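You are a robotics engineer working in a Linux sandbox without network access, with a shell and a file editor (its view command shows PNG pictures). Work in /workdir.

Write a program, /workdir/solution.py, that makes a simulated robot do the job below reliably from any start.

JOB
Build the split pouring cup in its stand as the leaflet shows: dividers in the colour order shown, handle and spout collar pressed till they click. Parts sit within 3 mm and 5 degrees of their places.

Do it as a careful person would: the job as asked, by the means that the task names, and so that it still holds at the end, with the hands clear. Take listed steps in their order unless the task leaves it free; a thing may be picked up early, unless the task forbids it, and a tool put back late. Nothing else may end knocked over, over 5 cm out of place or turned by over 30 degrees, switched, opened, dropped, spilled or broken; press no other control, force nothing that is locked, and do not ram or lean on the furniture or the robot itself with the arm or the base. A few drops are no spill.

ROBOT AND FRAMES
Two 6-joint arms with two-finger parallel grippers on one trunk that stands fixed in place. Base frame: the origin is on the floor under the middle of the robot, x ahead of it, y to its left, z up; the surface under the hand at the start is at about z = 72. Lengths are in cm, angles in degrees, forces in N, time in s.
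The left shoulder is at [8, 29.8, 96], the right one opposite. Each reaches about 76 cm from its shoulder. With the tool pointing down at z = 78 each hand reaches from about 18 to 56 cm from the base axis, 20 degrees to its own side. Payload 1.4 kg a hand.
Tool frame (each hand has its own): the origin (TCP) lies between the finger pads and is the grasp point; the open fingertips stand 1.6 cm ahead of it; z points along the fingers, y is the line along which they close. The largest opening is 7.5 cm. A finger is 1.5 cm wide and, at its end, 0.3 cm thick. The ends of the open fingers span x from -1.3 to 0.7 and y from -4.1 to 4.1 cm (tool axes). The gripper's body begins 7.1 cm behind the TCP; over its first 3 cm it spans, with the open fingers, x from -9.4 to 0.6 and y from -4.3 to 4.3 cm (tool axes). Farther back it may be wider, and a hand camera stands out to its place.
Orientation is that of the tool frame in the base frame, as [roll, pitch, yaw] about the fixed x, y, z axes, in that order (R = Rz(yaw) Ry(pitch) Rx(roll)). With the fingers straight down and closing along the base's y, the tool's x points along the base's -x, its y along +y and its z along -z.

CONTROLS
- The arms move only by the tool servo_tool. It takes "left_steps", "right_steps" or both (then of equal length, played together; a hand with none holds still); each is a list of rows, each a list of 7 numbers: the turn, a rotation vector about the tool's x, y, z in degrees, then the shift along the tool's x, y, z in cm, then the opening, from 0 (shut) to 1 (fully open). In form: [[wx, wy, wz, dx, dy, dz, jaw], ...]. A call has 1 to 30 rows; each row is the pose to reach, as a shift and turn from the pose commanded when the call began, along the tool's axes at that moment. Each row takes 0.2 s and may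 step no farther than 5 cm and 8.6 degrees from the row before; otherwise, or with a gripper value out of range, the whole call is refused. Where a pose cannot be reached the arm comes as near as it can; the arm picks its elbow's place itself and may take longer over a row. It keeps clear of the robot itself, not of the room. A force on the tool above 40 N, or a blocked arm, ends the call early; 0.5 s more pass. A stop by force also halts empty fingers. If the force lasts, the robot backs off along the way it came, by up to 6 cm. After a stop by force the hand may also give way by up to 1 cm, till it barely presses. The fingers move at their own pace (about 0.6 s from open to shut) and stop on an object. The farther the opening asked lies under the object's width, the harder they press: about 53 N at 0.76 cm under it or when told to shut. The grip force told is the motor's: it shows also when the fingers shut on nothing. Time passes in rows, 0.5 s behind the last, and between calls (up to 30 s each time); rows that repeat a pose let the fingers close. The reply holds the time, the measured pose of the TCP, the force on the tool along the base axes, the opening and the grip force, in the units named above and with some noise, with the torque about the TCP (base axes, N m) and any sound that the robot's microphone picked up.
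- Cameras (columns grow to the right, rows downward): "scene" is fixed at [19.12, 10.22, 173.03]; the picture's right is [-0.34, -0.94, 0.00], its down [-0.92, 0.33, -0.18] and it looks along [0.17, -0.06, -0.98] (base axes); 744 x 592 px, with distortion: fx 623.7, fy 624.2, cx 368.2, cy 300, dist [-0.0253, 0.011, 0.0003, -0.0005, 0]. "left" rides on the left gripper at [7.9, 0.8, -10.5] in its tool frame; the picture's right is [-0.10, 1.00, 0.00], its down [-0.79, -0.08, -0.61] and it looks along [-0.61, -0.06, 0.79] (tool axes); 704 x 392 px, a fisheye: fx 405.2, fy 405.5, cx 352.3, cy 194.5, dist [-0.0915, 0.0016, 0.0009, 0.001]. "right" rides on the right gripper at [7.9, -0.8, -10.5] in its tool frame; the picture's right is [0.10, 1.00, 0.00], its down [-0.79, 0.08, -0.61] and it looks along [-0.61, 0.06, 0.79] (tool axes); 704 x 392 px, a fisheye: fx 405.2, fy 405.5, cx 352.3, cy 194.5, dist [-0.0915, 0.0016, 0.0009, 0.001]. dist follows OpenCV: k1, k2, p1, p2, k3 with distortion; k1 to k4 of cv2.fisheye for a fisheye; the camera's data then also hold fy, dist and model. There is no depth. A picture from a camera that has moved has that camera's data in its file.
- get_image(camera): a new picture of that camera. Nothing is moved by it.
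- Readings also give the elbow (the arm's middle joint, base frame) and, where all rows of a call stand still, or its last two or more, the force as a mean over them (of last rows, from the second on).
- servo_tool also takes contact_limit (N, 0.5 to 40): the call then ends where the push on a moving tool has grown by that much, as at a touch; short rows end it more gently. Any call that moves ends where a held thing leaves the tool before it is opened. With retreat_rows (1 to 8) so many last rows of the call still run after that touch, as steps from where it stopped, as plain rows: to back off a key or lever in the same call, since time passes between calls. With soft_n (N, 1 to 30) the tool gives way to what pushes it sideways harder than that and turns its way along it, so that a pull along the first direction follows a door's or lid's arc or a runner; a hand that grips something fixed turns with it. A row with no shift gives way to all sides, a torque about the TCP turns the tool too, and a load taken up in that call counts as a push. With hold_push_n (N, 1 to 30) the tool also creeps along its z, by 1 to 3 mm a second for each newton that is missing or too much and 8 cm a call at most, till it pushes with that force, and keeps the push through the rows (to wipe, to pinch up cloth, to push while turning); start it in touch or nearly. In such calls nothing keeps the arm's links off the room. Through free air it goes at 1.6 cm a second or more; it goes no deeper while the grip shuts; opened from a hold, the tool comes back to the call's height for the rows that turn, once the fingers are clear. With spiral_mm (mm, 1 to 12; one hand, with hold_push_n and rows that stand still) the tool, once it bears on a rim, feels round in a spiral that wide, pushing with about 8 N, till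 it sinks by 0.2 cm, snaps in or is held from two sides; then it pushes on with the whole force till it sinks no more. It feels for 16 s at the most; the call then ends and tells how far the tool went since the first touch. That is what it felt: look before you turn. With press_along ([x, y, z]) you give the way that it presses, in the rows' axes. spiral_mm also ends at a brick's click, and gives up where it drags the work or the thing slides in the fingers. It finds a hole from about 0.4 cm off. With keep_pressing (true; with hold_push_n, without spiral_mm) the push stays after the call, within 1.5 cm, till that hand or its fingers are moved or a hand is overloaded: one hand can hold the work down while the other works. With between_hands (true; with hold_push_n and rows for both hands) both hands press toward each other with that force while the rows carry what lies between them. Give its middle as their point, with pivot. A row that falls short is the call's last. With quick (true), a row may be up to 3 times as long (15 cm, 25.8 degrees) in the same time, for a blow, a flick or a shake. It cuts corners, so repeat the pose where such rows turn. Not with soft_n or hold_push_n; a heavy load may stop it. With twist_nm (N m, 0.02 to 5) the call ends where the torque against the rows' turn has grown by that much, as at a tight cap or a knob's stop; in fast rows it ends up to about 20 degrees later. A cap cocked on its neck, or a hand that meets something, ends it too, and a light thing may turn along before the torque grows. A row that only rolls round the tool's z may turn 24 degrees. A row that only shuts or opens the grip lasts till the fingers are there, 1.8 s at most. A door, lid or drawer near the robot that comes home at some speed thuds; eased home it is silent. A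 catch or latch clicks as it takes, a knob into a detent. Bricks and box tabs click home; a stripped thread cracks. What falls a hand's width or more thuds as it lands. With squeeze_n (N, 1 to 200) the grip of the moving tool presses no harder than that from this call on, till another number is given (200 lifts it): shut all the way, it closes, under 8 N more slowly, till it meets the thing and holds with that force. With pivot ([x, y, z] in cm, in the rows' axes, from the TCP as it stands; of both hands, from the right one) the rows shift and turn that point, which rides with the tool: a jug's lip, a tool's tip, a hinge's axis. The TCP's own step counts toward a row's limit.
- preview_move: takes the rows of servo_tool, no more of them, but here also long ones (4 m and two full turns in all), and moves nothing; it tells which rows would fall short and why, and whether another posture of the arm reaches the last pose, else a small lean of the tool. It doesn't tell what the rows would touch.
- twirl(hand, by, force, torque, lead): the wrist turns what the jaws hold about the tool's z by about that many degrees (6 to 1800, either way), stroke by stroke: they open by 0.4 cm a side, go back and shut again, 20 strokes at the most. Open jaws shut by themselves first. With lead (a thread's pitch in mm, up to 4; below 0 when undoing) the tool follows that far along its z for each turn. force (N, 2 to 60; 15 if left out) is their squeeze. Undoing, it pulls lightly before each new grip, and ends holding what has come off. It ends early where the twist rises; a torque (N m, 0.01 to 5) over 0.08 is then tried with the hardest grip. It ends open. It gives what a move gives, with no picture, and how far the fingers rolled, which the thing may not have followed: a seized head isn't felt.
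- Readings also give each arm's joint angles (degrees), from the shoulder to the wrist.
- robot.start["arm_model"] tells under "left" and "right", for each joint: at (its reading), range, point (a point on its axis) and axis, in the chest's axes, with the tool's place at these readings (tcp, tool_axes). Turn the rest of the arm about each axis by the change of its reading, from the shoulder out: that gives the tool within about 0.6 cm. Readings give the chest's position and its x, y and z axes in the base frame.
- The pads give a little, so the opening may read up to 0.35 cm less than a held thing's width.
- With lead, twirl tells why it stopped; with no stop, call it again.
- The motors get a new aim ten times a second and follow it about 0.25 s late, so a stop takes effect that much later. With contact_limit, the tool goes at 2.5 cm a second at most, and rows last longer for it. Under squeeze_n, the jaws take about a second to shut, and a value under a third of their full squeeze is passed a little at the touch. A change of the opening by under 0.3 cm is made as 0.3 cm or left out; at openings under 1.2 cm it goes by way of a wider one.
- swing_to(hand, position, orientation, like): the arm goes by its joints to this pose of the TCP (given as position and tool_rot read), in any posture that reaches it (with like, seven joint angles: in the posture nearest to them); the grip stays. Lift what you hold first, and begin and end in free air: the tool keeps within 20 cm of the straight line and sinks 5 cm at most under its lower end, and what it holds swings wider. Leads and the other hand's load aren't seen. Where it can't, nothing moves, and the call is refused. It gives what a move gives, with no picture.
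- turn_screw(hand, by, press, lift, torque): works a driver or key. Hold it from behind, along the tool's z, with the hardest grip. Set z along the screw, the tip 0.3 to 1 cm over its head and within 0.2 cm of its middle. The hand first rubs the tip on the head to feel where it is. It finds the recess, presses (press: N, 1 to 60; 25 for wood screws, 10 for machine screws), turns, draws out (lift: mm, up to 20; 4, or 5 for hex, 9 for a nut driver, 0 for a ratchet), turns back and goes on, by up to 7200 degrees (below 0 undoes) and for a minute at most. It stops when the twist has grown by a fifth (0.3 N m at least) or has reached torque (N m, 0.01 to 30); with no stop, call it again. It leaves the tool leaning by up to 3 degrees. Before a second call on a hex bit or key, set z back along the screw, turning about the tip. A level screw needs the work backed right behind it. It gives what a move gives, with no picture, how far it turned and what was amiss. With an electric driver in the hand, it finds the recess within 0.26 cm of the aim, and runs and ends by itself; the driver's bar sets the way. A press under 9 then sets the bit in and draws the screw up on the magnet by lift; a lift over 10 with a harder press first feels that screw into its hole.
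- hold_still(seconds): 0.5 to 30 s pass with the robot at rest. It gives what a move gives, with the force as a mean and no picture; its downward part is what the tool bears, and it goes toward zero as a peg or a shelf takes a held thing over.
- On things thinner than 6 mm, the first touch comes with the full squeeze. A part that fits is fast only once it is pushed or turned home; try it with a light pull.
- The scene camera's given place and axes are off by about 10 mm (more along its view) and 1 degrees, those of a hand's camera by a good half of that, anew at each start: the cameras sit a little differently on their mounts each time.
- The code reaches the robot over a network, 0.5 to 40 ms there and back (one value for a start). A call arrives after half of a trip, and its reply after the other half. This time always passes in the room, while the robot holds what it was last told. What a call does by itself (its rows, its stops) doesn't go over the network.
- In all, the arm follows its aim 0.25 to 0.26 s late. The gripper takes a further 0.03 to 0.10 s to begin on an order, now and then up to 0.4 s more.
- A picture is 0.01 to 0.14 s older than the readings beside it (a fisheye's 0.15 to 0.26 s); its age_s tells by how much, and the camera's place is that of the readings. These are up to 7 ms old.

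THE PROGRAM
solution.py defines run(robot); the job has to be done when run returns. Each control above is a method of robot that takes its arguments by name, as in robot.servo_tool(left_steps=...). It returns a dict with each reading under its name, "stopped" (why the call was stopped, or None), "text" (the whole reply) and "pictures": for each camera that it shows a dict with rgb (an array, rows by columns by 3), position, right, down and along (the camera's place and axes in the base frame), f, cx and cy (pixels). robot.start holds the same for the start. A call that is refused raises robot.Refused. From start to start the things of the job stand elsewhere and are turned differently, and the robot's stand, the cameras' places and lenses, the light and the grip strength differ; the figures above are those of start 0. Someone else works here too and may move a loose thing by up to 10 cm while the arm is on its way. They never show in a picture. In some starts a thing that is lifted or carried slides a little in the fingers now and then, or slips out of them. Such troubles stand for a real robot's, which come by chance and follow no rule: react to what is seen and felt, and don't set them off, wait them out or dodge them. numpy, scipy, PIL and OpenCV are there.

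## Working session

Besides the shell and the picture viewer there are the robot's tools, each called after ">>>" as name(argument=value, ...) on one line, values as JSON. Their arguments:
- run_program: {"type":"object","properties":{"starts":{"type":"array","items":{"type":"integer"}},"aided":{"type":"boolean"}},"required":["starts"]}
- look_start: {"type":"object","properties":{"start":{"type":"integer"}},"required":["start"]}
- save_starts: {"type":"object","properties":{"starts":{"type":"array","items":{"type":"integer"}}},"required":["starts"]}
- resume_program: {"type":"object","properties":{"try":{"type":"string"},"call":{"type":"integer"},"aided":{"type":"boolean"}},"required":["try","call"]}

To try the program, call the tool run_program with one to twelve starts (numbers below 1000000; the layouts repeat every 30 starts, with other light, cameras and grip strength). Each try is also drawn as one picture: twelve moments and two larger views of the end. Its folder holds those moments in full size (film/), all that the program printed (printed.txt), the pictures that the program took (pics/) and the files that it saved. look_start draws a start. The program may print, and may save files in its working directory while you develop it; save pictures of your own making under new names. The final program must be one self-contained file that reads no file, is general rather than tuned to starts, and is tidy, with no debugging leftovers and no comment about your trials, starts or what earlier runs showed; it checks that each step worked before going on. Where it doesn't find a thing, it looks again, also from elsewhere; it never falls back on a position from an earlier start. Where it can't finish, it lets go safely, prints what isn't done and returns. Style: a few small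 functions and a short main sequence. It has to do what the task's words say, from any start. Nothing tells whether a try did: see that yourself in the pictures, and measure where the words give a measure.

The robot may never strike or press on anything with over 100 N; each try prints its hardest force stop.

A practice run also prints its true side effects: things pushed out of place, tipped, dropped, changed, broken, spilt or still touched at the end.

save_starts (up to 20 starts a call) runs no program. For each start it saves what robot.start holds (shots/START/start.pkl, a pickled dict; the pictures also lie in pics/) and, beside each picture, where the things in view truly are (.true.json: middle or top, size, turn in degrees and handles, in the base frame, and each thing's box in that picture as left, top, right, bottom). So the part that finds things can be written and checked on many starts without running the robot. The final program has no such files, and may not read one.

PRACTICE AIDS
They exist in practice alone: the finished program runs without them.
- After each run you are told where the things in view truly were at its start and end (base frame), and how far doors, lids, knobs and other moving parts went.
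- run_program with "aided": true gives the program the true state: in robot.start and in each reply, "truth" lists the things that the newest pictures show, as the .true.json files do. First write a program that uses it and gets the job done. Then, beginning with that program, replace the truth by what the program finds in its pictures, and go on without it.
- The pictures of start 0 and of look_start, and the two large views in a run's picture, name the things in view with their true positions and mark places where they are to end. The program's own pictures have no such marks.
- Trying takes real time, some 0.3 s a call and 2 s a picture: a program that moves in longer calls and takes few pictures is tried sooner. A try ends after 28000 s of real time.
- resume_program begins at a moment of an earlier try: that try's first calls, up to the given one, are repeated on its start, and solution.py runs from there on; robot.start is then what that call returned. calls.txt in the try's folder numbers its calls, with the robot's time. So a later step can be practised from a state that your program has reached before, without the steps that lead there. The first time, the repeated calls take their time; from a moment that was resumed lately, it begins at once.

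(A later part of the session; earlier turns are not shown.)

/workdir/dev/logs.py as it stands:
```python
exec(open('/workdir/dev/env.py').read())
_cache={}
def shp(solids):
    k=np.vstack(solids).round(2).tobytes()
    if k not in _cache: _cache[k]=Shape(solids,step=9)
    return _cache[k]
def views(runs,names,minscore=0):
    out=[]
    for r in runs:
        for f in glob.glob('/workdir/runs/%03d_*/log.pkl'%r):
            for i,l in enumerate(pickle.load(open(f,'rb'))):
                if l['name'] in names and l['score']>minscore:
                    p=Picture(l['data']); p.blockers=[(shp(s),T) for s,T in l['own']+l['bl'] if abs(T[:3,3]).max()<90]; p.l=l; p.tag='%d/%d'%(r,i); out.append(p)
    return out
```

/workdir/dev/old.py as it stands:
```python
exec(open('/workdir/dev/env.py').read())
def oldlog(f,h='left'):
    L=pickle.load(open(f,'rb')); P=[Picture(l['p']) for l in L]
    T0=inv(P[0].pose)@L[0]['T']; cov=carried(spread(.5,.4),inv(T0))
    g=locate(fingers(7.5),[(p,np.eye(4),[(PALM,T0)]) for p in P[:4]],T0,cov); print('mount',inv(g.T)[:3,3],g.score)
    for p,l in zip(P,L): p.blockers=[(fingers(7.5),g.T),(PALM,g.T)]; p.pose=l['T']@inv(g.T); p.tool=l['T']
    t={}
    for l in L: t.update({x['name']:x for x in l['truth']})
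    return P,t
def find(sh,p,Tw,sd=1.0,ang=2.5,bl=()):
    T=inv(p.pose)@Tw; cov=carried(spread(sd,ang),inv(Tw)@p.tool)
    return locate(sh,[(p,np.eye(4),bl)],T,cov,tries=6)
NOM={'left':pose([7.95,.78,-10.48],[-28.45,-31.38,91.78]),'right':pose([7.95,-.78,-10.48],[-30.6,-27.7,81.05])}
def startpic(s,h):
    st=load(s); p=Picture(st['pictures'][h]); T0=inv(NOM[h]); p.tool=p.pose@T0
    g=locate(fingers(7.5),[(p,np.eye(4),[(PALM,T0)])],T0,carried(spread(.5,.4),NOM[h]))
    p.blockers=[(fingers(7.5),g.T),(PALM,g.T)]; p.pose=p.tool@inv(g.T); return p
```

>>> run_program(starts=[138,143,141,147,159,161,172,173,178,160])

```text
start 138: the program ran to its end; ended at 1104 s after 524 calls; force stops 0; side effects: none; picture: runs/053_start138/film.png
truly, at the start (base frame, cm): split cup body middle [61.6, 10.4, 76.2], turned -22.0 degrees; blue divider middle [44.0, 5.1, 77.5], turned -151.0 degrees; yellow divider middle [37.7, 1.6, 77.5], turned -151.0 degrees; purple divider middle [34.6, -0.1, 77.5], turned -151.0 degrees; teal divider middle [47.2, 6.8, 77.5], turned -151.0 degrees; red divider middle [40.9, 3.4, 77.5], turned -151.0 degrees; cup handle middle [30.5, -2.4, 78.1], turned -151.0 degrees; spout collar middle [56.8, 26.3, 73.4], turned -128.0 degrees; divider holder middle [38.6, 2.1, 76.1], turned -151.0 degrees; cup stand middle [52.7, -4.6, 74.1], turned -135.0 degrees; yellow painting t-shirt middle [22.2, -37.0, 72.2], its own corners (two of the hem, then the upper outer ends) [[26.8, -65.2, 72.2], [50.4, -41.6, 72.2], [31.9, -11.1, 72.3], [-3.8, -46.8, 72.3]], the middle of its top edge [7.9, -22.7, 72.2], 100% lying open; split cup leaflet middle [63.6, -18.8, 85.3], turned -134.0 degrees
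truly, at the end (base frame, cm): split cup body middle [52.2, -4.2, 77.4], turned -135.0 degrees; blue divider middle [55.3, -1.9, 78.5], turned -135.0 degrees; yellow divider middle [54.0, -3.3, 78.5], turned -135.0 degrees; purple divider middle [52.7, -4.6, 78.5], turned -135.0 degrees; teal divider middle [51.3, -6.0, 78.5], turned -135.0 degrees; red divider middle [50.0, -7.3, 78.5], turned -135.0 degrees; cup handle middle [48.9, -0.8, 77.8], turned -136.0 degrees; spout collar middle [53.7, -5.8, 82.3], turned -135.0 degrees; yellow painting t-shirt middle [22.2, -37.0, 72.2], its own corners (two of the hem, then the upper outer ends) [[26.8, -65.2, 72.2], [50.4, -41.6, 72.2], [31.9, -11.1, 72.3], [-3.8, -46.8, 72.3]], the middle of its top edge [7.9, -22.7, 72.2], 100% lying open; split cup leaflet middle [63.6, -18.8, 85.3], turned -134.0 degrees; divider holder middle [38.6, 2.1, 76.1], turned -151.0 degrees
total 1925 s, 524 calls

start 143: the program ran to its end; ended at 1248 s after 564 calls; force stops 0; side effects: none; picture: runs/053_start143/film.png
truly, at the start (base frame, cm): split cup body middle [79.6, 25.3, 76.2], turned -40.0 degrees; blue divider middle [40.9, 17.9, 77.5], turned -126.0 degrees; yellow divider middle [36.7, 12.1, 77.5], turned -126.0 degrees; purple divider middle [34.6, 9.2, 77.5], turned -126.0 degrees; teal divider middle [43.1, 20.9, 77.5], turned -126.0 degrees; red divider middle [38.8, 15.0, 77.5], turned -126.0 degrees; cup handle middle [31.9, 5.4, 78.1], turned -126.0 degrees; spout collar middle [60.2, 29.5, 73.4], turned 122.0 degrees; divider holder middle [37.3, 12.9, 76.1], turned -126.0 degrees; yellow painting t-shirt middle [25.7, -26.4, 72.2], its own corners (two of the hem, then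 the upper outer ends) [[30.3, -54.6, 72.2], [53.9, -31.0, 72.2], [35.5, -0.5, 72.3], [-0.2, -36.2, 72.3]], the middle of its top edge [11.4, -12.1, 72.2], 100% lying open; cup stand middle [56.2, 6.0, 74.1], turned -135.0 degrees
truly, at the end (base frame, cm): split cup body middle [55.9, 6.5, 77.4], turned -135.0 degrees; blue divider middle [59.1, 8.7, 78.5], turned -135.0 degrees; yellow divider middle [57.7, 7.4, 78.5], turned -135.0 degrees; purple divider middle [56.4, 6.0, 78.5], turned -135.0 degrees; teal divider middle [55.0, 4.7, 78.5], turned -135.0 degrees; red divider middle [53.7, 3.3, 78.5], turned -135.0 degrees; cup handle middle [52.6, 9.8, 77.8], turned -135.0 degrees; spout collar middle [57.4, 4.9, 82.3], turned -135.0 degrees; yellow painting t-shirt middle [25.7, -26.4, 72.2], its own corners (two of the hem, then the upper outer ends) [[30.3, -54.6, 72.2], [53.9, -31.0, 72.2], [35.5, -0.5, 72.3], [-0.2, -36.2, 72.3]], the middle of its top edge [11.4, -12.1, 72.2], 100% lying open; divider holder middle [37.1, 12.7, 76.1], turned -126.0 degrees
TROUBLE no grasp brings the body to its place
TROUBLE no grasp brings the body to its place
TROUBLE no grasp brings the body to its place
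TROUBLE no grasp brings the body to its place
TROUBLE no grasp brings the body to its place
TROUBLE no grasp brings the body to its place
TROUBLE no grasp brings the body to its place
TROUBLE the fingers did not get the body
total 1998 s, 564 calls

start 141: the program ran to its end; ended at 1427 s after 633 calls; force stops 0; side effects: none; picture: runs/053_start141/film.png
truly, at the start (base frame, cm): split cup body middle [64.5, 1.3, 76.2], turned 122.0 degrees; blue divider middle [47.2, 7.2, 77.5], turned -135.0 degrees; yellow divider middle [42.1, 2.2, 77.5], turned -135.0 degrees; purple divider middle [39.6, -0.4, 77.5], turned -135.0 degrees; teal divider middle [49.8, 9.8, 77.5], turned -135.0 degrees; red divider middle [44.7, 4.7, 77.5], turned -135.0 degrees; cup handle middle [36.3, -3.7, 78.1], turned -135.0 degrees; spout collar middle [60.6, 23.6, 73.4], turned 108.0 degrees; divider holder middle [42.8, 2.9, 76.1], turned -135.0 degrees; cup stand middle [52.7, -11.7, 74.1], turned -135.0 degrees; yellow painting t-shirt middle [22.2, -44.1, 72.2], its own corners (two of the hem, then the upper outer ends) [[26.8, -72.3, 72.2], [50.3, -48.7, 72.2], [31.9, -18.1, 72.3], [-3.8, -53.8, 72.3]], the middle of its top edge [7.8, -29.8, 72.2], 100% lying open
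truly, at the end (base frame, cm): split cup body middle [52.2, -11.3, 77.4], turned -135.0 degrees; blue divider middle [55.3, -9.0, 78.5], turned -135.0 degrees; yellow divider middle [54.0, -10.4, 78.5], turned -135.0 degrees; purple divider middle [52.7, -11.7, 78.5], turned -134.0 degrees; teal divider middle [51.4, -13.1, 78.5], turned -135.0 degrees; red divider middle [50.0, -14.5, 78.5], turned -134.0 degrees; cup handle middle [48.9, -8.0, 77.8], turned -135.0 degrees; spout collar middle [53.8, -12.8, 82.3], turned -134.0 degrees; yellow painting t-shirt middle [22.2, -44.1, 72.2], its own corners (two of the hem, then the upper outer ends) [[26.8, -72.3, 72.2], [50.3, -48.7, 72.2], [31.9, -18.1, 72.3], [-3.8, -53.8, 72.3]], the middle of its top edge [7.8, -29.8, 72.2], 100% lying open; cup stand middle [52.7, -11.7, 74.1], turned -135.0 degrees
TROUBLE the body was not where it had been
total 2243 s, 633 calls

start 147: the program ran to its end; ended at 1347 s after 627 calls; force stops 0; side effects: none; picture: runs/053_start147/film.png
truly, at the start (base frame, cm): split cup body middle [69.6, 8.2, 76.2], turned 110.0 degrees; blue divider middle [43.3, 8.3, 77.5], turned -143.0 degrees; yellow divider middle [37.5, 3.9, 77.5], turned -143.0 degrees; purple divider middle [34.7, 1.8, 77.5], turned -143.0 degrees; teal divider middle [46.2, 10.4, 77.5], turned -143.0 degrees; red divider middle [40.4, 6.1, 77.5], turned -143.0 degrees; cup handle middle [30.9, -1.1, 78.1], turned -143.0 degrees; spout collar middle [55.8, 19.1, 73.4], turned 85.0 degrees; divider holder middle [38.3, 4.5, 76.1], turned -143.0 degrees; cup stand middle [52.7, -4.6, 74.1], turned -135.0 degrees; yellow painting t-shirt middle [22.2, -37.0, 72.2], its own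 corners (two of the hem, then the upper outer ends) [[26.8, -65.2, 72.2], [50.3, -41.6, 72.2], [31.9, -11.1, 72.3], [-3.8, -46.8, 72.3]], the middle of its top edge [7.8, -22.7, 72.2], 100% lying open; split cup leaflet middle [73.8, -14.4, 85.3], turned -135.0 degrees
truly, at the end (base frame, cm): split cup body middle [52.2, -4.1, 77.4], turned -136.0 degrees; blue divider middle [55.4, -1.9, 78.5], turned -136.0 degrees; yellow divider middle [54.0, -3.2, 78.5], turned -136.0 degrees; purple divider middle [52.6, -4.6, 78.5], turned -136.0 degrees; teal divider middle [51.3, -5.9, 78.5], turned -136.0 degrees; red divider middle [49.9, -7.2, 78.5], turned -135.0 degrees; cup handle middle [48.9, -0.8, 77.8], turned -136.0 degrees; spout collar middle [53.7, -5.7, 82.3], turned -136.0 degrees; yellow painting t-shirt middle [22.2, -37.0, 72.2], its own corners (two of the hem, then the upper outer ends) [[26.8, -65.2, 72.2], [50.3, -41.6, 72.2], [31.9, -11.1, 72.3], [-3.8, -46.8, 72.3]], the middle of its top edge [7.8, -22.7, 72.2], 100% lying open; divider holder middle [38.3, 4.5, 76.1], turned -143.0 degrees
TROUBLE the fingers did not get the body
total 2110 s, 627 calls

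start 159: the program ran to its end; ended at 1263 s after 588 calls; force stops 0; side effects: none; picture: runs/053_start159/film.png
truly, at the start (base frame, cm): split cup body middle [72.9, 5.4, 76.2], turned -130.0 degrees; blue divider middle [49.4, 10.2, 77.5], turned -124.0 degrees; yellow divider middle [45.4, 4.2, 77.5], turned -124.0 degrees; purple divider middle [43.3, 1.3, 77.5], turned -124.0 degrees; teal divider middle [51.5, 13.1, 77.5], turned -124.0 degrees; red divider middle [47.4, 7.2, 77.5], turned -124.0 degrees; cup handle middle [40.7, -2.7, 78.1], turned -124.0 degrees; spout collar middle [66.1, 18.9, 73.4], turned 103.0 degrees; divider holder middle [45.9, 5.1, 76.1], turned -124.0 degrees; cup stand middle [56.2, -8.1, 74.1], turned -135.0 degrees; yellow painting t-shirt middle [25.7, -40.6, 72.2], its own corners (two of the hem, then the upper outer ends) [[30.3, -68.7, 72.2], [53.9, -45.2, 72.2], [35.5, -14.6, 72.3], [-0.2, -50.3, 72.3]], the middle of its top edge [11.4, -26.2, 72.2], 100% lying open
truly, at the end (base frame, cm): split cup body middle [55.7, -7.7, 77.4], turned -135.0 degrees; blue divider middle [58.9, -5.5, 78.5], turned -134.0 degrees; yellow divider middle [57.6, -6.9, 78.5], turned -135.0 degrees; purple divider middle [56.2, -8.2, 78.5], turned -135.0 degrees; teal divider middle [54.9, -9.5, 78.5], turned -135.0 degrees; red divider middle [53.6, -10.9, 78.5], turned -135.0 degrees; cup handle middle [52.4, -4.4, 77.8], turned -134.0 degrees; spout collar middle [57.3, -9.3, 82.3], turned -135.0 degrees; yellow painting t-shirt middle [25.7, -40.6, 72.2], its own corners (two of the hem, then the upper outer ends) [[30.3, -68.7, 72.2], [53.9, -45.2, 72.2], [35.5, -14.6, 72.3], [-0.2, -50.3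, 72.3]], the middle of its top edge [11.4, -26.2, 72.2], 100% lying open; divider holder middle [45.7, 4.9, 76.1], turned -124.0 degrees; cup stand middle [56.2, -8.1, 74.1], turned -135.0 degrees
TROUBLE the fingers did not get the body
total 2057 s, 588 calls

start 161: the program ran to its end; ended at 1564 s after 758 calls; force stops 1, the hardest at 40 N; side effects: none; picture: runs/053_start161/film.png
truly, at the start (base frame, cm): split cup body middle [74.2, 0.7, 76.2], turned -61.0 degrees; blue divider middle [46.9, 2.6, 77.5], turned -126.0 degrees; yellow divider middle [42.7, -3.2, 77.5], turned -126.0 degrees; purple divider middle [40.6, -6.1, 77.5], turned -126.0 degrees; teal divider middle [49.1, 5.5, 77.5], turned -126.0 degrees; red divider middle [44.8, -0.3, 77.5], turned -126.0 degrees; cup handle middle [37.9, -10.0, 78.1], turned -126.0 degrees; spout collar middle [75.9, 19.7, 73.4], turned 82.0 degrees; divider holder middle [43.3, -2.4, 76.1], turned -126.0 degrees; yellow painting t-shirt middle [32.8, -40.6, 72.2], its own corners (two of the hem, then the upper outer ends) [[37.4, -68.7, 72.2], [60.9, -45.2, 72.2], [42.5, -14.6, 72.3], [6.8, -50.3, 72.3]], the middle of its top edge [18.5, -26.2, 72.2], 100% lying open
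truly, at the end (base frame, cm): split cup body middle [62.8, -7.7, 77.4], turned -135.0 degrees; blue divider middle [66.0, -5.4, 78.5], turned -135.0 degrees; yellow divider middle [64.6, -6.8, 78.5], turned -135.0 degrees; purple divider middle [63.3, -8.2, 78.5], turned -135.0 degrees; teal divider middle [62.0, -9.5, 78.5], turned -135.0 degrees; red divider middle [60.6, -10.9, 78.5], turned -135.0 degrees; cup handle middle [59.5, -4.3, 77.8], turned -135.0 degrees; spout collar middle [64.4, -9.2, 82.3], turned -135.0 degrees; yellow painting t-shirt middle [32.8, -40.6, 72.2], its own corners (two of the hem, then the upper outer ends) [[37.4, -68.7, 72.2], [60.9, -45.2, 72.2], [42.5, -14.6, 72.3], [6.8, -50.3, 72.3]], the middle of its top edge [18.5, -26.2, 72.2], 100% lying open; divider holder middle [42.9, -2.8, 76.1], turned -126.0 degrees
TROUBLE the fingers did not get the collar
TROUBLE the left arm was held up
TROUBLE the fingers did not get the collar
total 2478 s, 758 calls

start 172: the program ran to its end; ended at 140 s after 37 calls; force stops 0; side effects: none; picture: runs/053_start172/film.png
truly, at the start (base frame, cm): split cup body middle [68.9, 5.5, 76.2], turned 20.0 degrees; blue divider middle [44.9, 7.4, 77.5], turned -124.0 degrees; yellow divider middle [40.8, 1.4, 77.5], turned -124.0 degrees; purple divider middle [38.8, -1.6, 77.5], turned -124.0 degrees; teal divider middle [46.9, 10.3, 77.5], turned -124.0 degrees; red divider middle [42.8, 4.4, 77.5], turned -124.0 degrees; cup handle middle [36.1, -5.5, 78.1], turned -124.0 degrees; spout collar middle [57.5, 15.1, 73.4], turned 121.0 degrees; divider holder middle [41.3, 2.2, 76.1], turned -124.0 degrees; cup stand middle [56.2, -8.1, 74.1], turned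 -135.0 degrees; yellow painting t-shirt middle [25.7, -40.6, 72.2], its own corners (two of the hem, then the upper outer ends) [[30.3, -68.7, 72.2], [53.9, -45.2, 72.2], [35.5, -14.6, 72.3], [-0.2, -50.3, 72.3]], the middle of its top edge [11.4, -26.2, 72.2], 100% lying open
truly, at the end (base frame, cm): split cup body middle [68.9, 5.5, 76.2], turned 20.0 degrees; blue divider middle [44.9, 7.4, 77.5], turned -124.0 degrees; yellow divider middle [40.8, 1.4, 77.5], turned -124.0 degrees; purple divider middle [38.8, -1.6, 77.5], turned -124.0 degrees; teal divider middle [46.9, 10.3, 77.5], turned -124.0 degrees; red divider middle [42.8, 4.4, 77.5], turned -124.0 degrees; cup handle middle [36.1, -5.5, 78.1], turned -124.0 degrees; spout collar middle [57.5, 15.1, 73.4], turned 121.0 degrees; yellow painting t-shirt middle [25.7, -40.6, 72.2], its own corners (two of the hem, then the upper outer ends) [[30.3, -68.7, 72.2], [53.9, -45.2, 72.2], [35.5, -14.6, 72.3], [-0.2, -50.3, 72.3]], the middle of its top edge [11.4, -26.2, 72.2], 100% lying open; divider holder middle [41.3, 2.2, 76.1], turned -124.0 degrees; cup stand middle [56.2, -8.1, 74.1], turned -135.0 degrees
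Not fitted: body, handle, collar, teal, blue, red, yellow, purple (the colours of the leaflet cannot be made out).
total 748 s, 37 calls

start 173: the program ran to its end; ended at 317 s after 50 calls; force stops 0; side effects: none; picture: runs/053_start173/film.png
truly, at the start (base frame, cm): split cup body middle [79.6, 25.3, 76.2], turned -40.0 degrees; blue divider middle [40.9, 18.0, 77.5], turned -126.0 degrees; yellow divider middle [36.7, 12.1, 77.5], turned -126.0 degrees; purple divider middle [34.6, 9.2, 77.5], turned -126.0 degrees; teal divider middle [43.1, 20.9, 77.5], turned -126.0 degrees; red divider middle [38.8, 15.0, 77.5], turned -126.0 degrees; cup handle middle [31.9, 5.4, 78.1], turned -126.0 degrees; spout collar middle [60.2, 29.6, 73.4], turned 122.0 degrees; divider holder middle [37.3, 12.9, 76.1], turned -126.0 degrees; yellow painting t-shirt middle [25.7, -26.4, 72.2], its own corners (two of the hem, then the upper outer ends) [[30.4, -54.6, 72.2], [53.9, -31.0, 72.2], [35.5, -0.4, 72.3], [-0.2, -36.2, 72.3]], the middle of its top edge [11.4, -12.1, 72.2], 100% lying open; cup stand middle [56.2, 6.0, 74.1], turned -135.0 degrees
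truly, at the end (base frame, cm): split cup body middle [79.6, 25.3, 76.2], turned -40.0 degrees; blue divider middle [40.9, 18.0, 77.5], turned -126.0 degrees; yellow divider middle [36.7, 12.1, 77.5], turned -126.0 degrees; purple divider middle [34.6, 9.2, 77.5], turned -126.0 degrees; teal divider middle [43.1, 20.9, 77.5], turned -126.0 degrees; red divider middle [38.8, 15.0, 77.5], turned -126.0 degrees; cup handle middle [31.9, 5.4, 78.1], turned -126.0 degrees; spout collar middle [60.2, 29.6, 73.4], turned 122.0 degrees; yellow painting t-shirt middle [25.7, -26.4, 72.2], its own corners (two of the hem, then the upper outer ends) [[30.4, -54.6, 72.2], [53.9, -31.0, 72.2], [35.5, -0.4, 72.3], [-0.2, -36.2, 72.3]], the middle of its top edge [11.4, -12.1, 72.2], 100% lying open; divider holder middle [37.3, 12.9, 76.1], turned -126.0 degrees
Not fitted: body, handle, collar, teal, blue, red, yellow, purple (the body is not to be found).
total 944 s, 50 calls

start 178: the program ran to its end; ended at 1555 s after 693 calls; force stops 0; side effects: none; picture: runs/053_start178/film.png
truly, at the start (base frame, cm): split cup body middle [68.5, 2.3, 76.2], turned 40.0 degrees; blue divider middle [49.9, 3.6, 77.5], turned -128.0 degrees; yellow divider middle [45.5, -2.0, 77.5], turned -128.0 degrees; purple divider middle [43.3, -4.8, 77.5], turned -128.0 degrees; teal divider middle [52.2, 6.5, 77.5], turned -128.0 degrees; red divider middle [47.7, 0.8, 77.5], turned -128.0 degrees; cup handle middle [40.4, -8.6, 78.1], turned -128.0 degrees; spout collar middle [64.5, 16.6, 73.4], turned 5.0 degrees; divider holder middle [46.1, -1.2, 76.1], turned -128.0 degrees; yellow painting t-shirt middle [25.7, -40.6, 72.2], its own corners (two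 of the hem, then the upper outer ends) [[30.3, -68.7, 72.2], [53.9, -45.2, 72.2], [35.5, -14.6, 72.3], [-0.2, -50.3, 72.3]], the middle of its top edge [11.4, -26.2, 72.2], 100% lying open; cup stand middle [56.2, -8.1, 74.1], turned -135.0 degrees; split cup leaflet middle [70.3, -20.1, 85.3], turned -135.0 degrees
truly, at the end (base frame, cm): split cup body middle [55.8, -7.7, 77.4], turned -135.0 degrees; blue divider middle [58.9, -5.5, 78.5], turned -135.0 degrees; yellow divider middle [57.6, -6.8, 78.5], turned -135.0 degrees; purple divider middle [56.3, -8.2, 78.5], turned -135.0 degrees; teal divider middle [54.9, -9.5, 78.5], turned -135.0 degrees; red divider middle [53.6, -10.9, 78.5], turned -135.0 degrees; cup handle middle [52.5, -4.4, 77.8], turned -135.0 degrees; spout collar middle [57.3, -9.3, 82.3], turned -135.0 degrees; yellow painting t-shirt middle [25.7, -40.6, 72.2], its own corners (two of the hem, then the upper outer ends) [[30.3, -68.7, 72.2], [53.9, -45.2, 72.2], [35.5, -14.6, 72.3], [-0.2, -50.3, 72.3]], the middle of its top edge [11.4, -26.2, 72.2], 100% lying open; split cup leaflet middle [70.3, -20.1, 85.3], turned -135.0 degrees
TROUBLE the teal was not where it had been
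TROUBLE the teal was not where it had been
total 2413 s, 693 calls

start 160: the program ran to its end; ended at 1406 s after 594 calls; force stops 0; side effects: none; picture: runs/053_start160/film.png
truly, at the start (base frame, cm): split cup body middle [63.8, 32.1, 76.2], turned 30.0 degrees; blue divider middle [47.0, 7.2, 77.5], turned -90.0 degrees; yellow divider middle [47.1, 0.0, 77.5], turned -90.0 degrees; purple divider middle [47.1, -3.6, 77.5], turned -90.0 degrees; teal divider middle [47.0, 10.8, 77.5], turned -90.0 degrees; red divider middle [47.0, 3.6, 77.5], turned -90.0 degrees; cup handle middle [47.2, -8.3, 78.1], turned -90.0 degrees; spout collar middle [48.0, 39.3, 73.4], turned 92.0 degrees; divider holder middle [47.1, 1.0, 76.1], turned -90.0 degrees; cup stand middle [65.5, 9.0, 74.1], turned -90.0 degrees
truly, at the end (base frame, cm): split cup body middle [65.0, 9.1, 77.4], turned -90.0 degrees; blue divider middle [65.6, 12.9, 78.5], turned -90.0 degrees; yellow divider middle [65.6, 11.0, 78.5], turned -90.0 degrees; purple divider middle [65.6, 9.0, 78.5], turned -90.0 degrees; teal divider middle [65.6, 7.2, 78.5], turned -90.0 degrees; red divider middle [65.6, 5.2, 78.5], turned -90.0 degrees; cup handle middle [60.3, 9.1, 77.8], turned -90.0 degrees; spout collar middle [67.2, 9.1, 82.3], turned -90.0 degrees
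TROUBLE the body has slipped out
TROUBLE the collar was not where it had been
total 2243 s, 594 calls
```

```bash
cd /workdir; cut -c1-220 runs/053_start172/log.txt; cut -c1-260 runs/053_start173/log.txt; ls runs/053_start172 runs/053_start172/pics | head -60
```

```text
holder 0 8 [[-62.0, -57.0], [-64.0, -63.0]] None
holder 1 8 [[-62.0, -57.0], [-64.0, -63.0], [469.0, 118.0], [107.0, -3.0]] 1
holder 2 8 [[-62.0, -57.0], [-64.0, -63.0], [469.0, 118.0], [107.0, -3.0], [494.0, 149.0]] 1
holder 3 8 [[-62.0, -57.0], [-64.0, -63.0], [469.0, 118.0], [107.0, -3.0], [494.0, 149.0], [22.0, -0.0]] 1
holder 4 8 [[-62.0, -57.0], [-64.0, -63.0], [469.0, 118.0], [107.0, -3.0], [494.0, 149.0], [22.0, -0.0], [186.0, 54.0]] 2
found holder [  40.04    2.66   71.81   -0.     -0.   -124.91]
holder 0 0.4 [0. 0. 0. 0. 0.] 0.0
holder 1 0.43 [0.43 1.   0.98 0.79 1.  ] 1.2172391712665558
leaflet 0 8 [[35.0, -81.0], [-36.0, -99.0], [60.0, -39.0]] 1
leaflet 1 8 [[35.0, -81.0], [-36.0, -99.0], [60.0, -39.0], [129.0, -107.0], [-19.0, -84.0], [24.0, -147.0]] 1
leaflet 2 8 [[35.0, -81.0], [-36.0, -99.0], [60.0, -39.0], [129.0, -107.0], [-19.0, -84.0], [24.0, -147.0], [262.0, -119.0], [297.0, -200.0], [254.0, -91.0]] 1
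leaflet 3 8 [[35.0, -81.0], [-36.0, -99.0], [60.0, -39.0], [129.0, -107.0], [-19.0, -84.0], [24.0, -147.0], [262.0, -119.0], [297.0, -200.0], [254.0, -91.0], [-76.0, -134.0], [-108.0, -143.0], [-144.0, -54.0]] 1
leaflet 4 8 [[35.0, -81.0], [-36.0, -99.0], [60.0, -39.0], [129.0, -107.0], [-19.0, -84.0], [24.0, -147.0], [262.0, -119.0], [297.0, -200.0], [254.0, -91.0], [-76.0, -134.0], [-108.0, -143.0], [-144.0, -54.0], [284.0, -2
leaflet 5 8 [[35.0, -81.0], [-36.0, -99.0], [60.0, -39.0], [129.0, -107.0], [-19.0, -84.0], [24.0, -147.0], [262.0, -119.0], [297.0, -200.0], [254.0, -91.0], [-76.0, -134.0], [-108.0, -143.0], [-144.0, -54.0], [284.0, -2
found leaflet [  83.69    6.59   71.05   -0.     -0.   -153.91]
collar 0 8 [[441.0, 49.0]] 1
collar 1 8 [[441.0, 49.0]] 2
found collar [ 58.1   16.12  71.66   0.     0.   120.69]
body 0 8 [[388.0, 333.0], [-101.0, -86.0]] 1
body 1 8 [[388.0, 333.0], [-101.0, -86.0], [-116.0, -96.0]] 2
found body [68.28  5.76 71.41  0.    0.   19.54]
stand 0 8 [[2.0, -0.0], [-48.0, -52.0]] None
stand 1 8 [[2.0, -0.0], [-48.0, -52.0], [844.0, 292.0], [19.0, 8.0]] 1
stand 2 8 [[2.0, -0.0], [-48.0, -52.0], [844.0, 292.0], [19.0, 8.0]] 1
stand 3 8 [[2.0, -0.0], [-48.0, -52.0], [844.0, 292.0], [19.0, 8.0], [74.0, 38.0], [49.0, 19.0]] 1
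stand 4 8 [[2.0, -0.0], [-48.0, -52.0], [844.0, 292.0], [19.0, 8.0], [74.0, 38.0], [49.0, 19.0]] 1
stand 5 8 [[2.0, -0.0], [-48.0, -52.0], [844.0, 292.0], [19.0, 8.0], [74.0, 38.0], [49.0, 19.0], [-4.0, -24.0]] 2
found stand [  55.37   -7.94   71.89   -0.     -0.   -135.17]
leaflet 0 0.19 [0. 0. 0. 0. 0.] 0.0
leaflet 1 0.2 [0. 0. 0. 0. 0.] 0.0
leaflet 2 0.1 [0. 0. 0. 0. 0.] 0.0
leaflet 3 0.2 [0. 0. 0. 0. 0.] 0.0
leaflet 4 0.13 [0. 0. 0. 0. 0.] 0.0
leaflet 5 0.76 [0.02 0.01 0.03 0.08 0.08] 9.094458073377609e-05
leaflet 6 0.0 [0.02 0.01 0.03 0.08 0.08] 9.094458073377609e-05
leaflet 7 0.0 [0.02 0.01 0.03 0.08 0.08] 9.094458073377609e-05
leaflet 8 0.18 [0.02 0.01 0.03 0.08 0.08] 9.094458073377609e-05
leaflet 9 0.25 [0.02 0.01 0.03 0.08 0.08] 9.094458073377609e-05
leaflet 10 0.16 [0.02 0.01 0.03 0.08 0.08] 9.094458073377609e-05
leaflet 11 0.19 [0.02 0.01 0.03 0.08 0.08] 9.094458073377609e-05
leaflet 12 0.18 [0.02 0.01 0.03 0.08 0.08] 9.094458073377609e-05
leaflet 13 0.13 [0.02 0.01 0.03 0.08 0.08] 9.094458073377609e-05
Not fitted: body, handle, collar, teal, blue, red, yellow, purple (the colours of the leaflet cannot be made out).
total 748 s, 37 calls
holder 0 8 [[-43.0, -24.0], [321.0, 117.0], [-55.0, -77.0]] 1
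holder 1 8 [[-43.0, -24.0], [321.0, 117.0], [-55.0, -77.0], [163.0, 298.0]] 2
found holder [  37.15   12.66   72.05   -0.     -0.   -126.  ]
holder 0 0.46 [0.99 0.89 0.91 0.89 0.94] 1.7795281012186814
leaflet 0 8 [[660.0, 37.0], [223.0, -23.0], [449.0, 117.0]] 1
leaflet 1 8 [[660.0, 37.0], [223.0, -23.0], [449.0, 117.0], [433.0, -38.0]] 2
found leaflet [  70.84    2.21   71.9    -0.     -0.   -134.95]
collar 0 8 [[451.0, 124.0]] 1
collar 1 8 [[451.0, 124.0]] 2
found collar [ 62.36  29.95  71.56   0.     0.   121.32]
body 0 8 [[352.0, 334.0]] 1
body 1 8 [[352.0, 334.0], [-385.0, -441.0]] 2
body 2 9 [[379.0, 366.0], [-402.0, -487.0]] 3
body 3 9 [[379.0, 366.0], [-402.0, -487.0], [-146.0, -89.0], [-161.0, -48.0]] 3
body 4 10 [[431.0, 419.0], [-403.0, -509.0], [-146.0, -89.0], [-161.0, -48.0], [-265.0, -228.0]] 4
body 5 11 [[536.0, 514.0], [-403.0, -509.0], [-146.0, -89.0], [-168.0, -56.0], [-265.0, -228.0], [-269.0, -232.0]] 5
body 6 12 [[587.0, 569.0], [-384.0, -505.0], [-146.0, -89.0], [-168.0, -56.0], [-267.0, -239.0], [-312.0, -282.0], [-288.0, -214.0]] 6
body 7 12 [[587.0, 569.0], [-384.0, -505.0], [-146.0, -89.0], [-168.0, -56.0], [-267.0, -239.0], [-312.0, -282.0], [-288.0, -214.0]] 7
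body 8 13 [[636.0, 627.0], [-442.0, -580.0], [-146.0, -89.0], [-168.0, -56.0], [-277.0, -268.0], [-359.0, -328.0], [-293.0, -207.0], [-359.0, -290.0]] 8
body 9 14 [[704.0, 691.0], [-455.0, -612.0], [-146.0, -89.0], [-168.0, -56.0], [-277.0, -268.0], [-376.0, -345.0], [-293.0, -207.0], [-359.0, -290.0]] 9
body 10 15 [[732.0, 724.0], [-459.0, -622.0], [-135.0, -51.0], [-136.0, -15.0], [-277.0, -268.0], [-397.0, -367.0], [-293.0, -207.0], [-359.0, -290.0]] 10
body 11 15 [[732.0, 724.0], [-459.0, -622.0], [-135.0, -51.0], [-136.0, -15.0], [-277.0, -268.0], [-397.0, -367.0], [-293.0, -207.0], [-359.0, -290.0]] 10
body 12 16 [[773.0, 770.0], [-459.0, -622.0], [-135.0, -51.0], [-136.0, -15.0], [-299.0, -280.0], [-440.0, -417.0], [-293.0, -197.0], [-392.0, -327.0], [-521.0, -568.0]] 11
body 13 17 [[797.0, 804.0], [-494.0, -687.0], [-187.0, -83.0], [-160.0, -33.0], [-299.0, -280.0], [-459.0, -440.0], [-293.0, -197.0], [-392.0, -327.0], [-543.0, -582.0]] 12
body 14 18 [[865.0, 875.0], [-518.0, -707.0], [-187.0, -83.0], [-160.0, -33.0], [-339.0, -306.0], [-499.0, -486.0], [-327.0, -228.0], [-462.0, -375.0], [-556.0, -606.0]] 13
body 15 18 [[865.0, 875.0], [-518.0, -707.0], [-187.0, -83.0], [-160.0, -33.0], [-339.0, -306.0], [-499.0, -486.0], [-327.0, -228.0], [-462.0, -375.0], [-556.0, -606.0], [743.0, 752.0]] 13
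body 16 19 [[944.0, 952.0], [-524.0, -714.0], [-187.0, -83.0], [-172.0, -25.0], [-413.0, -351.0], [-548.0, -532.0], [-368.0, -282.0], [-530.0, -418.0], [-641.0, -704.0], [818.0, 826.0], [-392.0, -259.0]] 14
Not fitted: body, handle, collar, teal, blue, red, yellow, purple (the body is not to be found).
total 944 s, 50 calls
runs/053_start172:
calls.txt
film
film.png
log.pkl
log.txt
moves.pkl
pics
printed.txt
solution.py
trace.txt

runs/053_start172/pics:
000_left.json
000_left.png
000_right.json
000_right.png
000_scene.json
000_scene.png
009_left.json
009_left.png
012_right.json
012_right.png
014_left.json
014_left.png
017_right.json
017_right.png
019_left.json
019_left.png
022_right.json
022_right.png
026_left.json
026_left.png
032_left.json
032_left.png
036_right.json
036_right.png
039_left.json
039_left.png
043_left.json
043_left.png
047_left.json
047_left.png
```

```bash
cd /workdir; cat > dev/pics.py <<'E'
import sys,glob,cv2,numpy as np
d=sys.argv[1]; fs=[f for f in sorted(glob.glob('/workdir/runs/%s/pics/*.png'%d)) if 'scene' not in f][int(sys.argv[2]):int(sys.argv[3])]; ims=[]
for f in fs:
    im=cv2.resize(cv2.imread(f),None,fx=.75,fy=.75,interpolation=cv2.INTER_AREA); cv2.putText(im,f.split('/')[-1][:-4],(3,15),0,.5,(0,255,255),1); ims.append(im)
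while len(ims)%3: ims.append(ims[0]*0)
cv2.imwrite('/workdir/v/%s.png'%(sys.argv[4] if len(sys.argv)>4 else 'a'),np.vstack([np.hstack(ims[i:i+3]) for i in range(0,len(ims),3)]))
E
python dev/pics.py 053_start172 0 12 a; python dev/pics.py 053_start173 2 17 b; grep "^leaflet 5 8" runs/053_start172/log.txt; grep -h "found leaflet" runs/0[345]*_start{52,22,82,112,142}/log.txt; cat dev/t_rep.py
```

```text
leaflet 5 8 [[35.0, -81.0], [-36.0, -99.0], [60.0, -39.0], [129.0, -107.0], [-19.0, -84.0], [24.0, -147.0], [262.0, -119.0], [297.0, -200.0], [254.0, -91.0], [-76.0, -134.0], [-108.0, -143.0], [-144.0, -54.0], [284.0, -244.0], [31.0, -69.0], [153.0, -112.0], [72.0, -47.0]] 2
found leaflet [  65.94  -13.51   70.94   -0.     -0.   -130.07]
exec(open('/workdir/dev/logs.py').read())
rng=np.random.default_rng(0)
for names in sys.argv[2:]:
    names=list(TINTS) if names=='div' else [names]; E=[];S=[]; out=[]; t=time.time()
    for p in views(eval(sys.argv[1]),names):
        sh=SHAPES[p.l['name']]; cov=p.l['cov']; F=[locate(sh,[(p,np.eye(4),())],p.l['T']@moved(rng.multivariate_normal(np.zeros(6),cov)*.6),cov) for k in range(3)]
        best=max(F,key=lambda f:f.support); e=[norm(apply(f.T,sh.centre)-apply(best.T,sh.centre)) for f in F if f is not best]; E+=e; S.append(best.score)
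        if max(e)>.15: out.append('%s:%.2f(%s)'%(p.tag,max(e),','.join('%d'%f.support for f in F)))
    E=np.array(E); print(names[0],len(S),'score %.2f min %.2f'%(np.mean(S),np.min(S)),'repeat med %.3f p90 %.3f max %.2f'%(np.median(E),np.percentile(E,90),E.max()),'t %.2f'%((time.time()-t)/len(S)/3),*out,flush=True)grep: runs/0[345]*_start22/log.txt: No such file or directory
grep: runs/0[345]*_start112/log.txt: No such file or directory
grep: runs/0[345]*_start142/log.txt: No such file or directory
```

View /workdir/v/a.png

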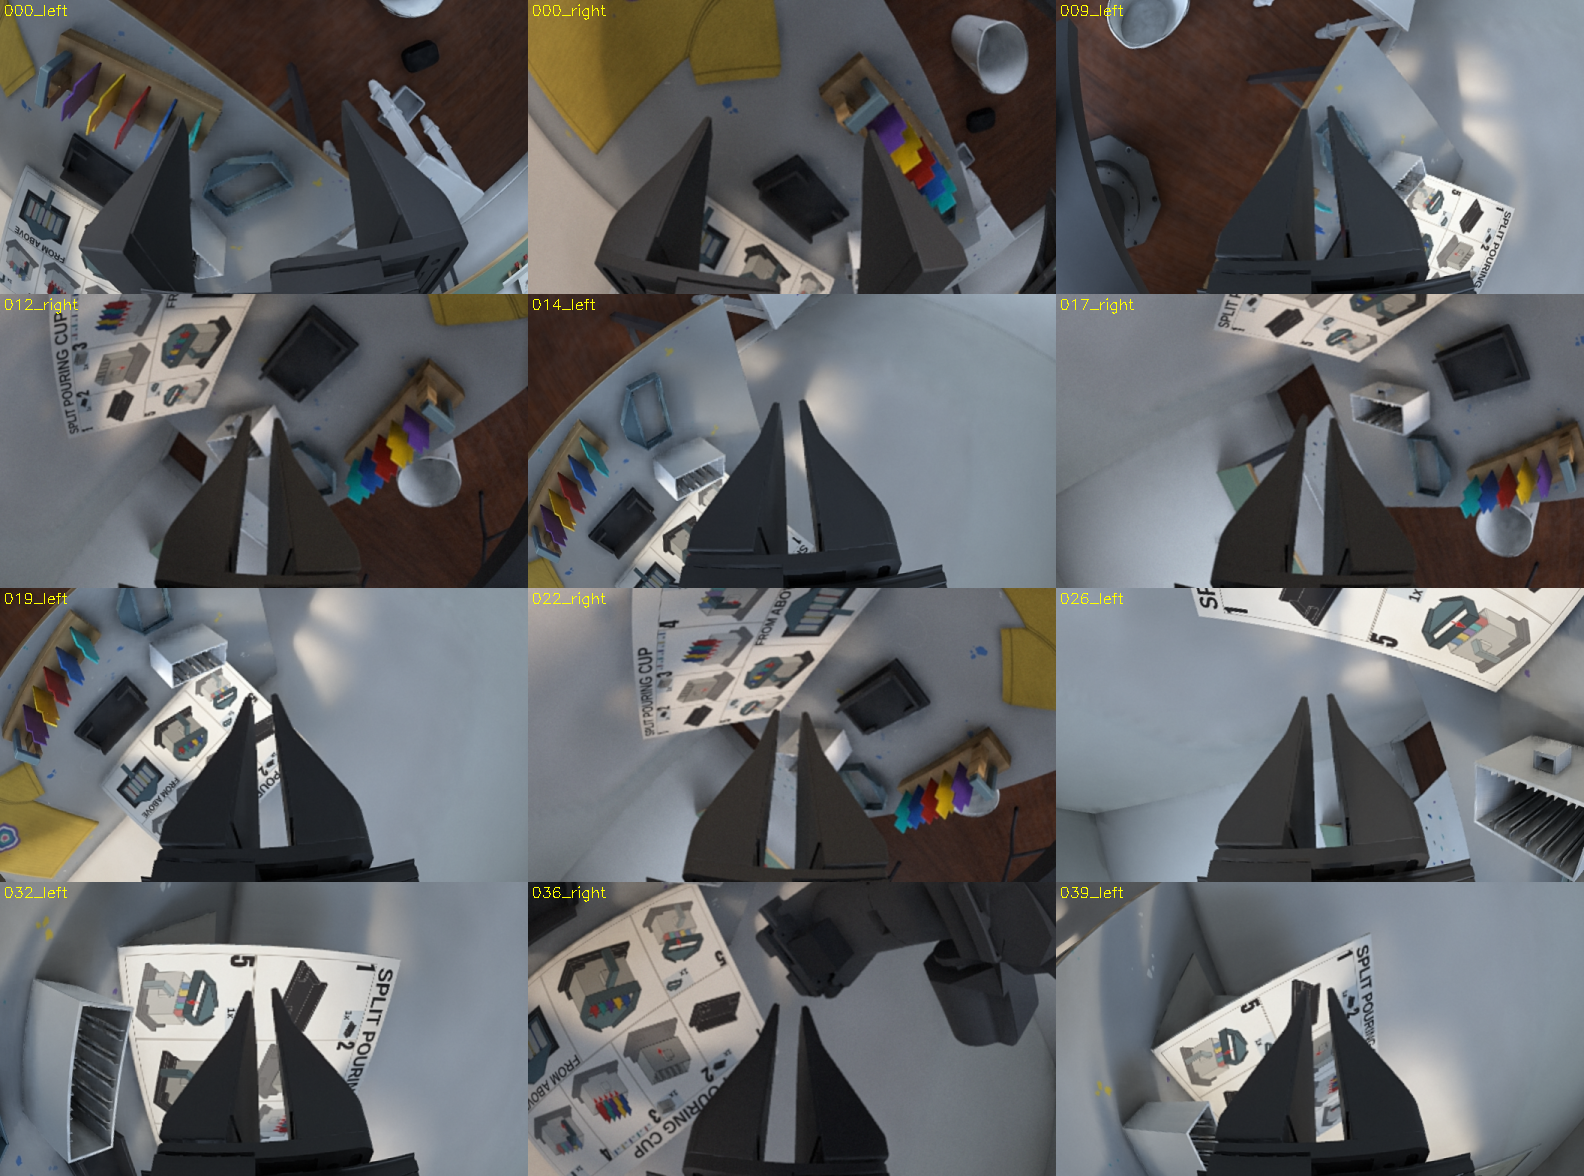

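View /workdir/v/b.png

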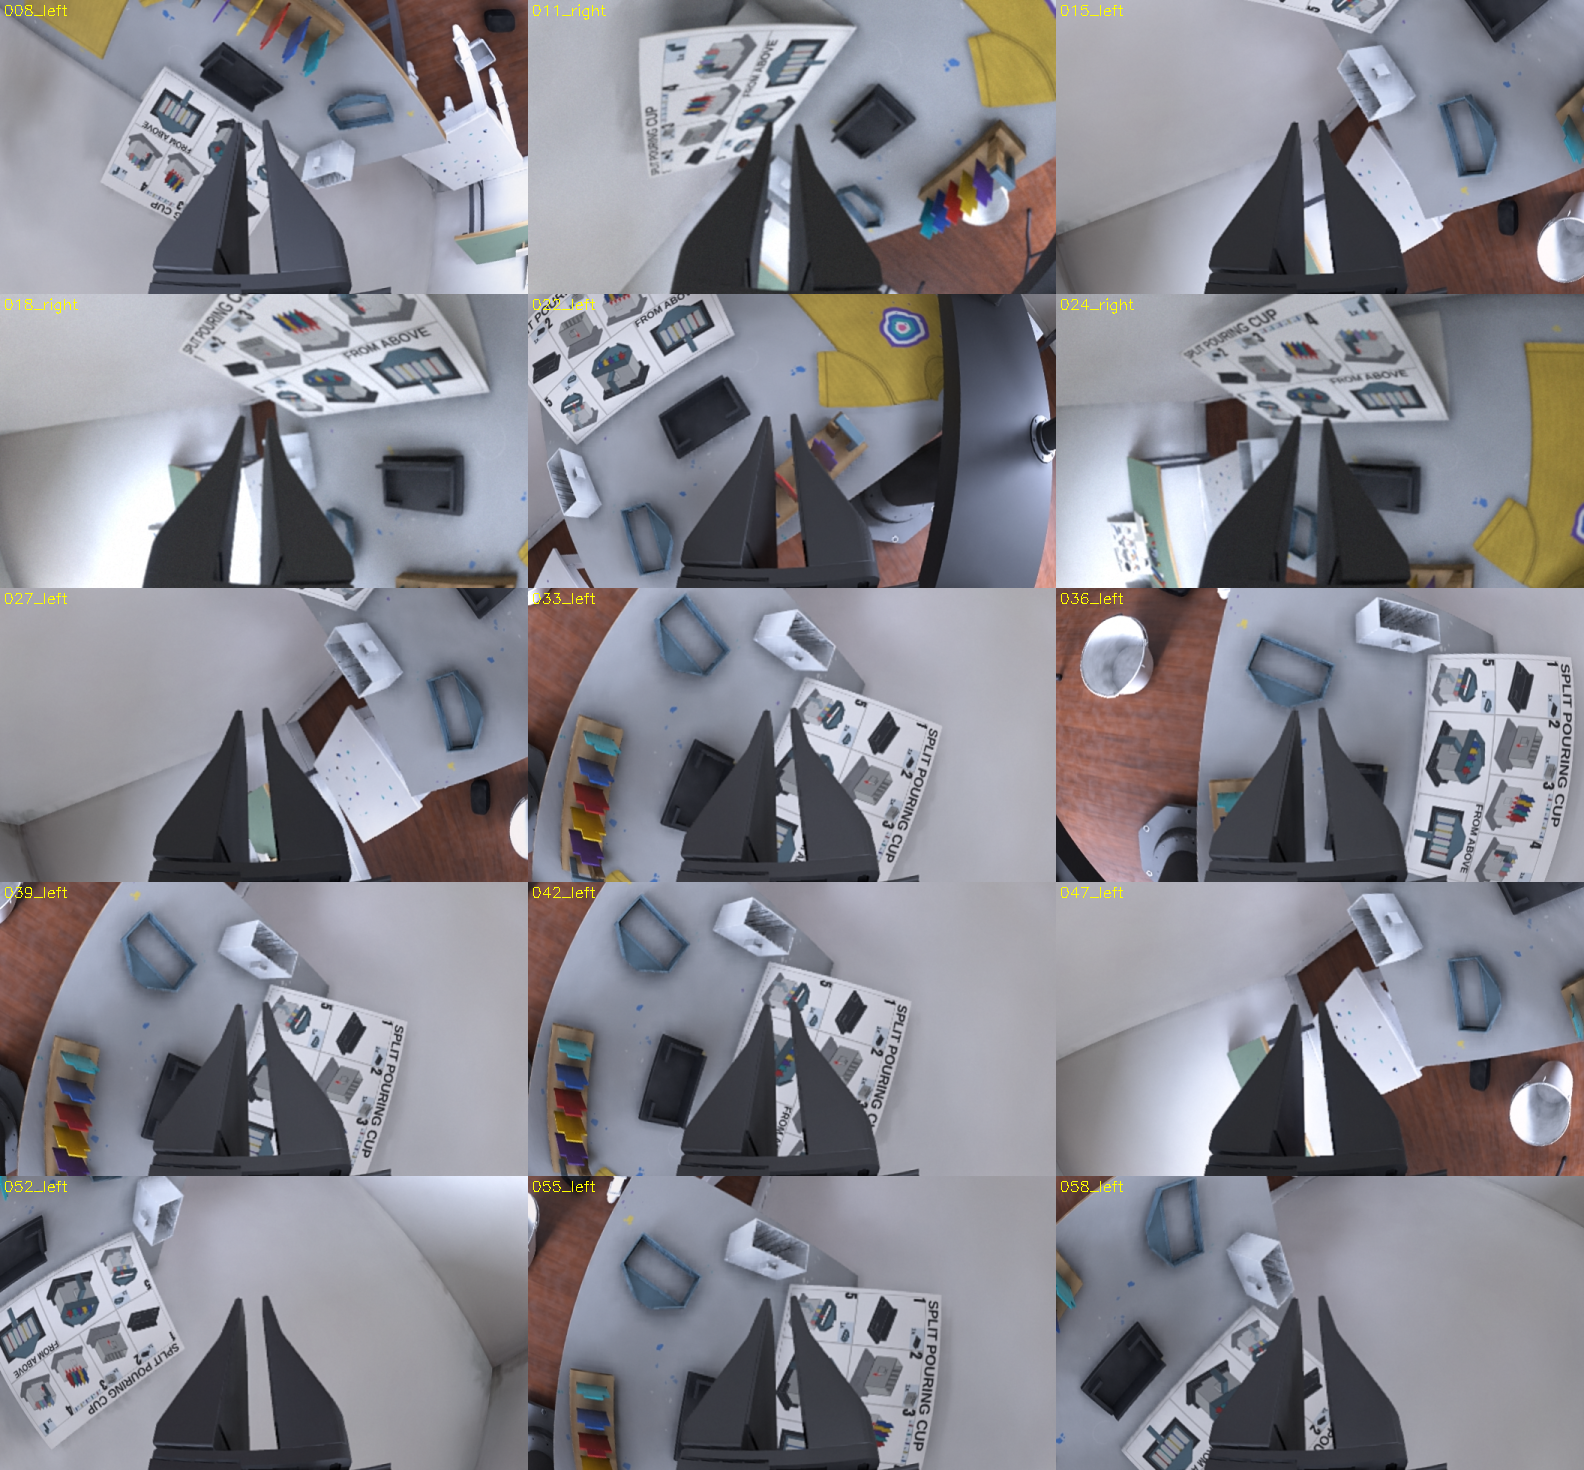

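```bash
cd /workdir; cat dev/t_s2.py dev/surv.py dev/logs.py | cut -c1-220; cat runs/053_start172/pics/009_left.json; ls shots | tr '\n' ' '; head -20 runs/053_start172/calls.txt | cut -c1-100
```

```text
exec(open('/workdir/dev/old.py').read())
OFF={'body':('split cup body',[0,.65,-4.25]),'collar':('spout collar',[0,-1.6,-1.4]),'stand':('cup stand',[0,0,-2.1]),'holder':('divider holder',[0,0,-4.1])}
ims=[]
for s,h,n in ((2,'left','body'),(7,'left','body'),(8,'left','body'),(0,'left','body'),(6,'left','stand'),(7,'left','stand'),(12,'right','collar'),(5,'right','collar'),(13,'left','stand')):
    p=startpic(s,h); k,o=OFF[n]; W=truthT(true(s)[k])@pose(o); sh=SHAPES[n]
    F=[f for f in search(sh,(p,inv(p.pose),()),(58,10),32) if norm(twist_of(inv(W)@f.T)/[5,5,5,15,15,15])>1]
    ims.append(overlay(p,[(sh,inv(p.pose)@F[0].T)],bx=(0,0,704,392),size=(630,400),text='%d %s %s'%(s,n,twist_of(inv(W)@F[0].T).round())))
tile(ims)
exec(open('/workdir/dev/env.py').read())
OFF={'body':('split cup body',[0,.65,-4.25]),'collar':('spout collar',[0,-1.6,-1.4]),'stand':('cup stand',[0,0,-1.9]),'holder':('divider holder',[0,0,-4.1]),'leaflet':('split cup leaflet',[0,-9.6,-13.3])}
def fake(s,run=21):
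    out,t=pickle.load(open('/workdir/runs/%03d_start%d/survey.pkl'%(run,s),'rb')); P=[]
    b=Bench.__new__(Bench); b.arms=[]; b.seats={};b.tracks={};b.history=[];b.furniture=list(FURNITURE);b.unseen=[];b.random=np.random.default_rng(0)
    for side in ('left','right'):
        a=Arm.__new__(Arm); a.side=side; a.base=np.array([6,30 if side=='left' else -30,96]); a.offsets=np.zeros(6); a.held=None; a.width=1.; a.reading=REST*1.; b.arms.append(a)
    for side,d,q,m,w in out:
        a=b.arms[side=='right']; a.reading,a.mount=q,m
        p=Picture(d,a); p.blockers=[(fingers(round(w,1)),inv(m)),(PALM,inv(m))]; p.around=b.other(a).bulk() if len(P)>1 else []; P.append(p)
    return b,P,{n:truthT(t[k])@pose(o) for n,(k,o) in OFF.items() if k in t}
STARTS=(12,17,23,37,40,58)
exec(open('/workdir/dev/env.py').read())
_cache={}
def shp(solids):
    k=np.vstack(solids).round(2).tobytes()
    if k not in _cache: _cache[k]=Shape(solids,step=9)
    return _cache[k]
def views(runs,names,minscore=0):
    out=[]
    for r in runs:
        for f in glob.glob('/workdir/runs/%03d_*/log.pkl'%r):
            for i,l in enumerate(pickle.load(open(f,'rb'))):
                if l['name'] in names and l['score']>minscore:
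                    p=Picture(l['data']); p.blockers=[(shp(s),T) for s,T in l['own']+l['bl'] if abs(T[:3,3]).max()<90]; p.l=l; p.tag='%d/%d'%(r,i); out.append(p)
    return out
{"position": [25.36, 32.16, 117.58], "right": [0.8204, -0.1757, 0.5441], "down": [-0.2958, -0.9448, 0.1409], "along": [0.4894, -0.2765, -0.8271], "f": 405.2, "cx": 352.3, "cy": 194.5, "fy": 405.5, "dist": [-0.0915, 0.0016, 0.0009, 0.001], "model": "fisheye", "age_s": 0.215}0 1 10 11 12 13 14 15 16 17 18 19 2 20 21 22 23 24 25 26 27 28 29 3 4 5 6 7 8 9 1 4.0 s servo_tool
2 5.5 s servo_tool
3 9.1 s servo_tool
4 10.6 s servo_tool
5 17.4 s servo_tool
6 17.4 s get_image
7 22.8 s servo_tool
8 22.8 s get_image
9 26.5 s servo_tool
10 26.5 s get_image
11 29.7 s servo_tool
12 29.7 s get_image
13 32.5 s servo_tool
14 32.5 s get_image
15 35.8 s servo_tool
16 35.9 s get_image
17 72.4 s servo_tool
18 75.7 s servo_tool
19 75.7 s get_image
20 82.9 s servo_tool
```

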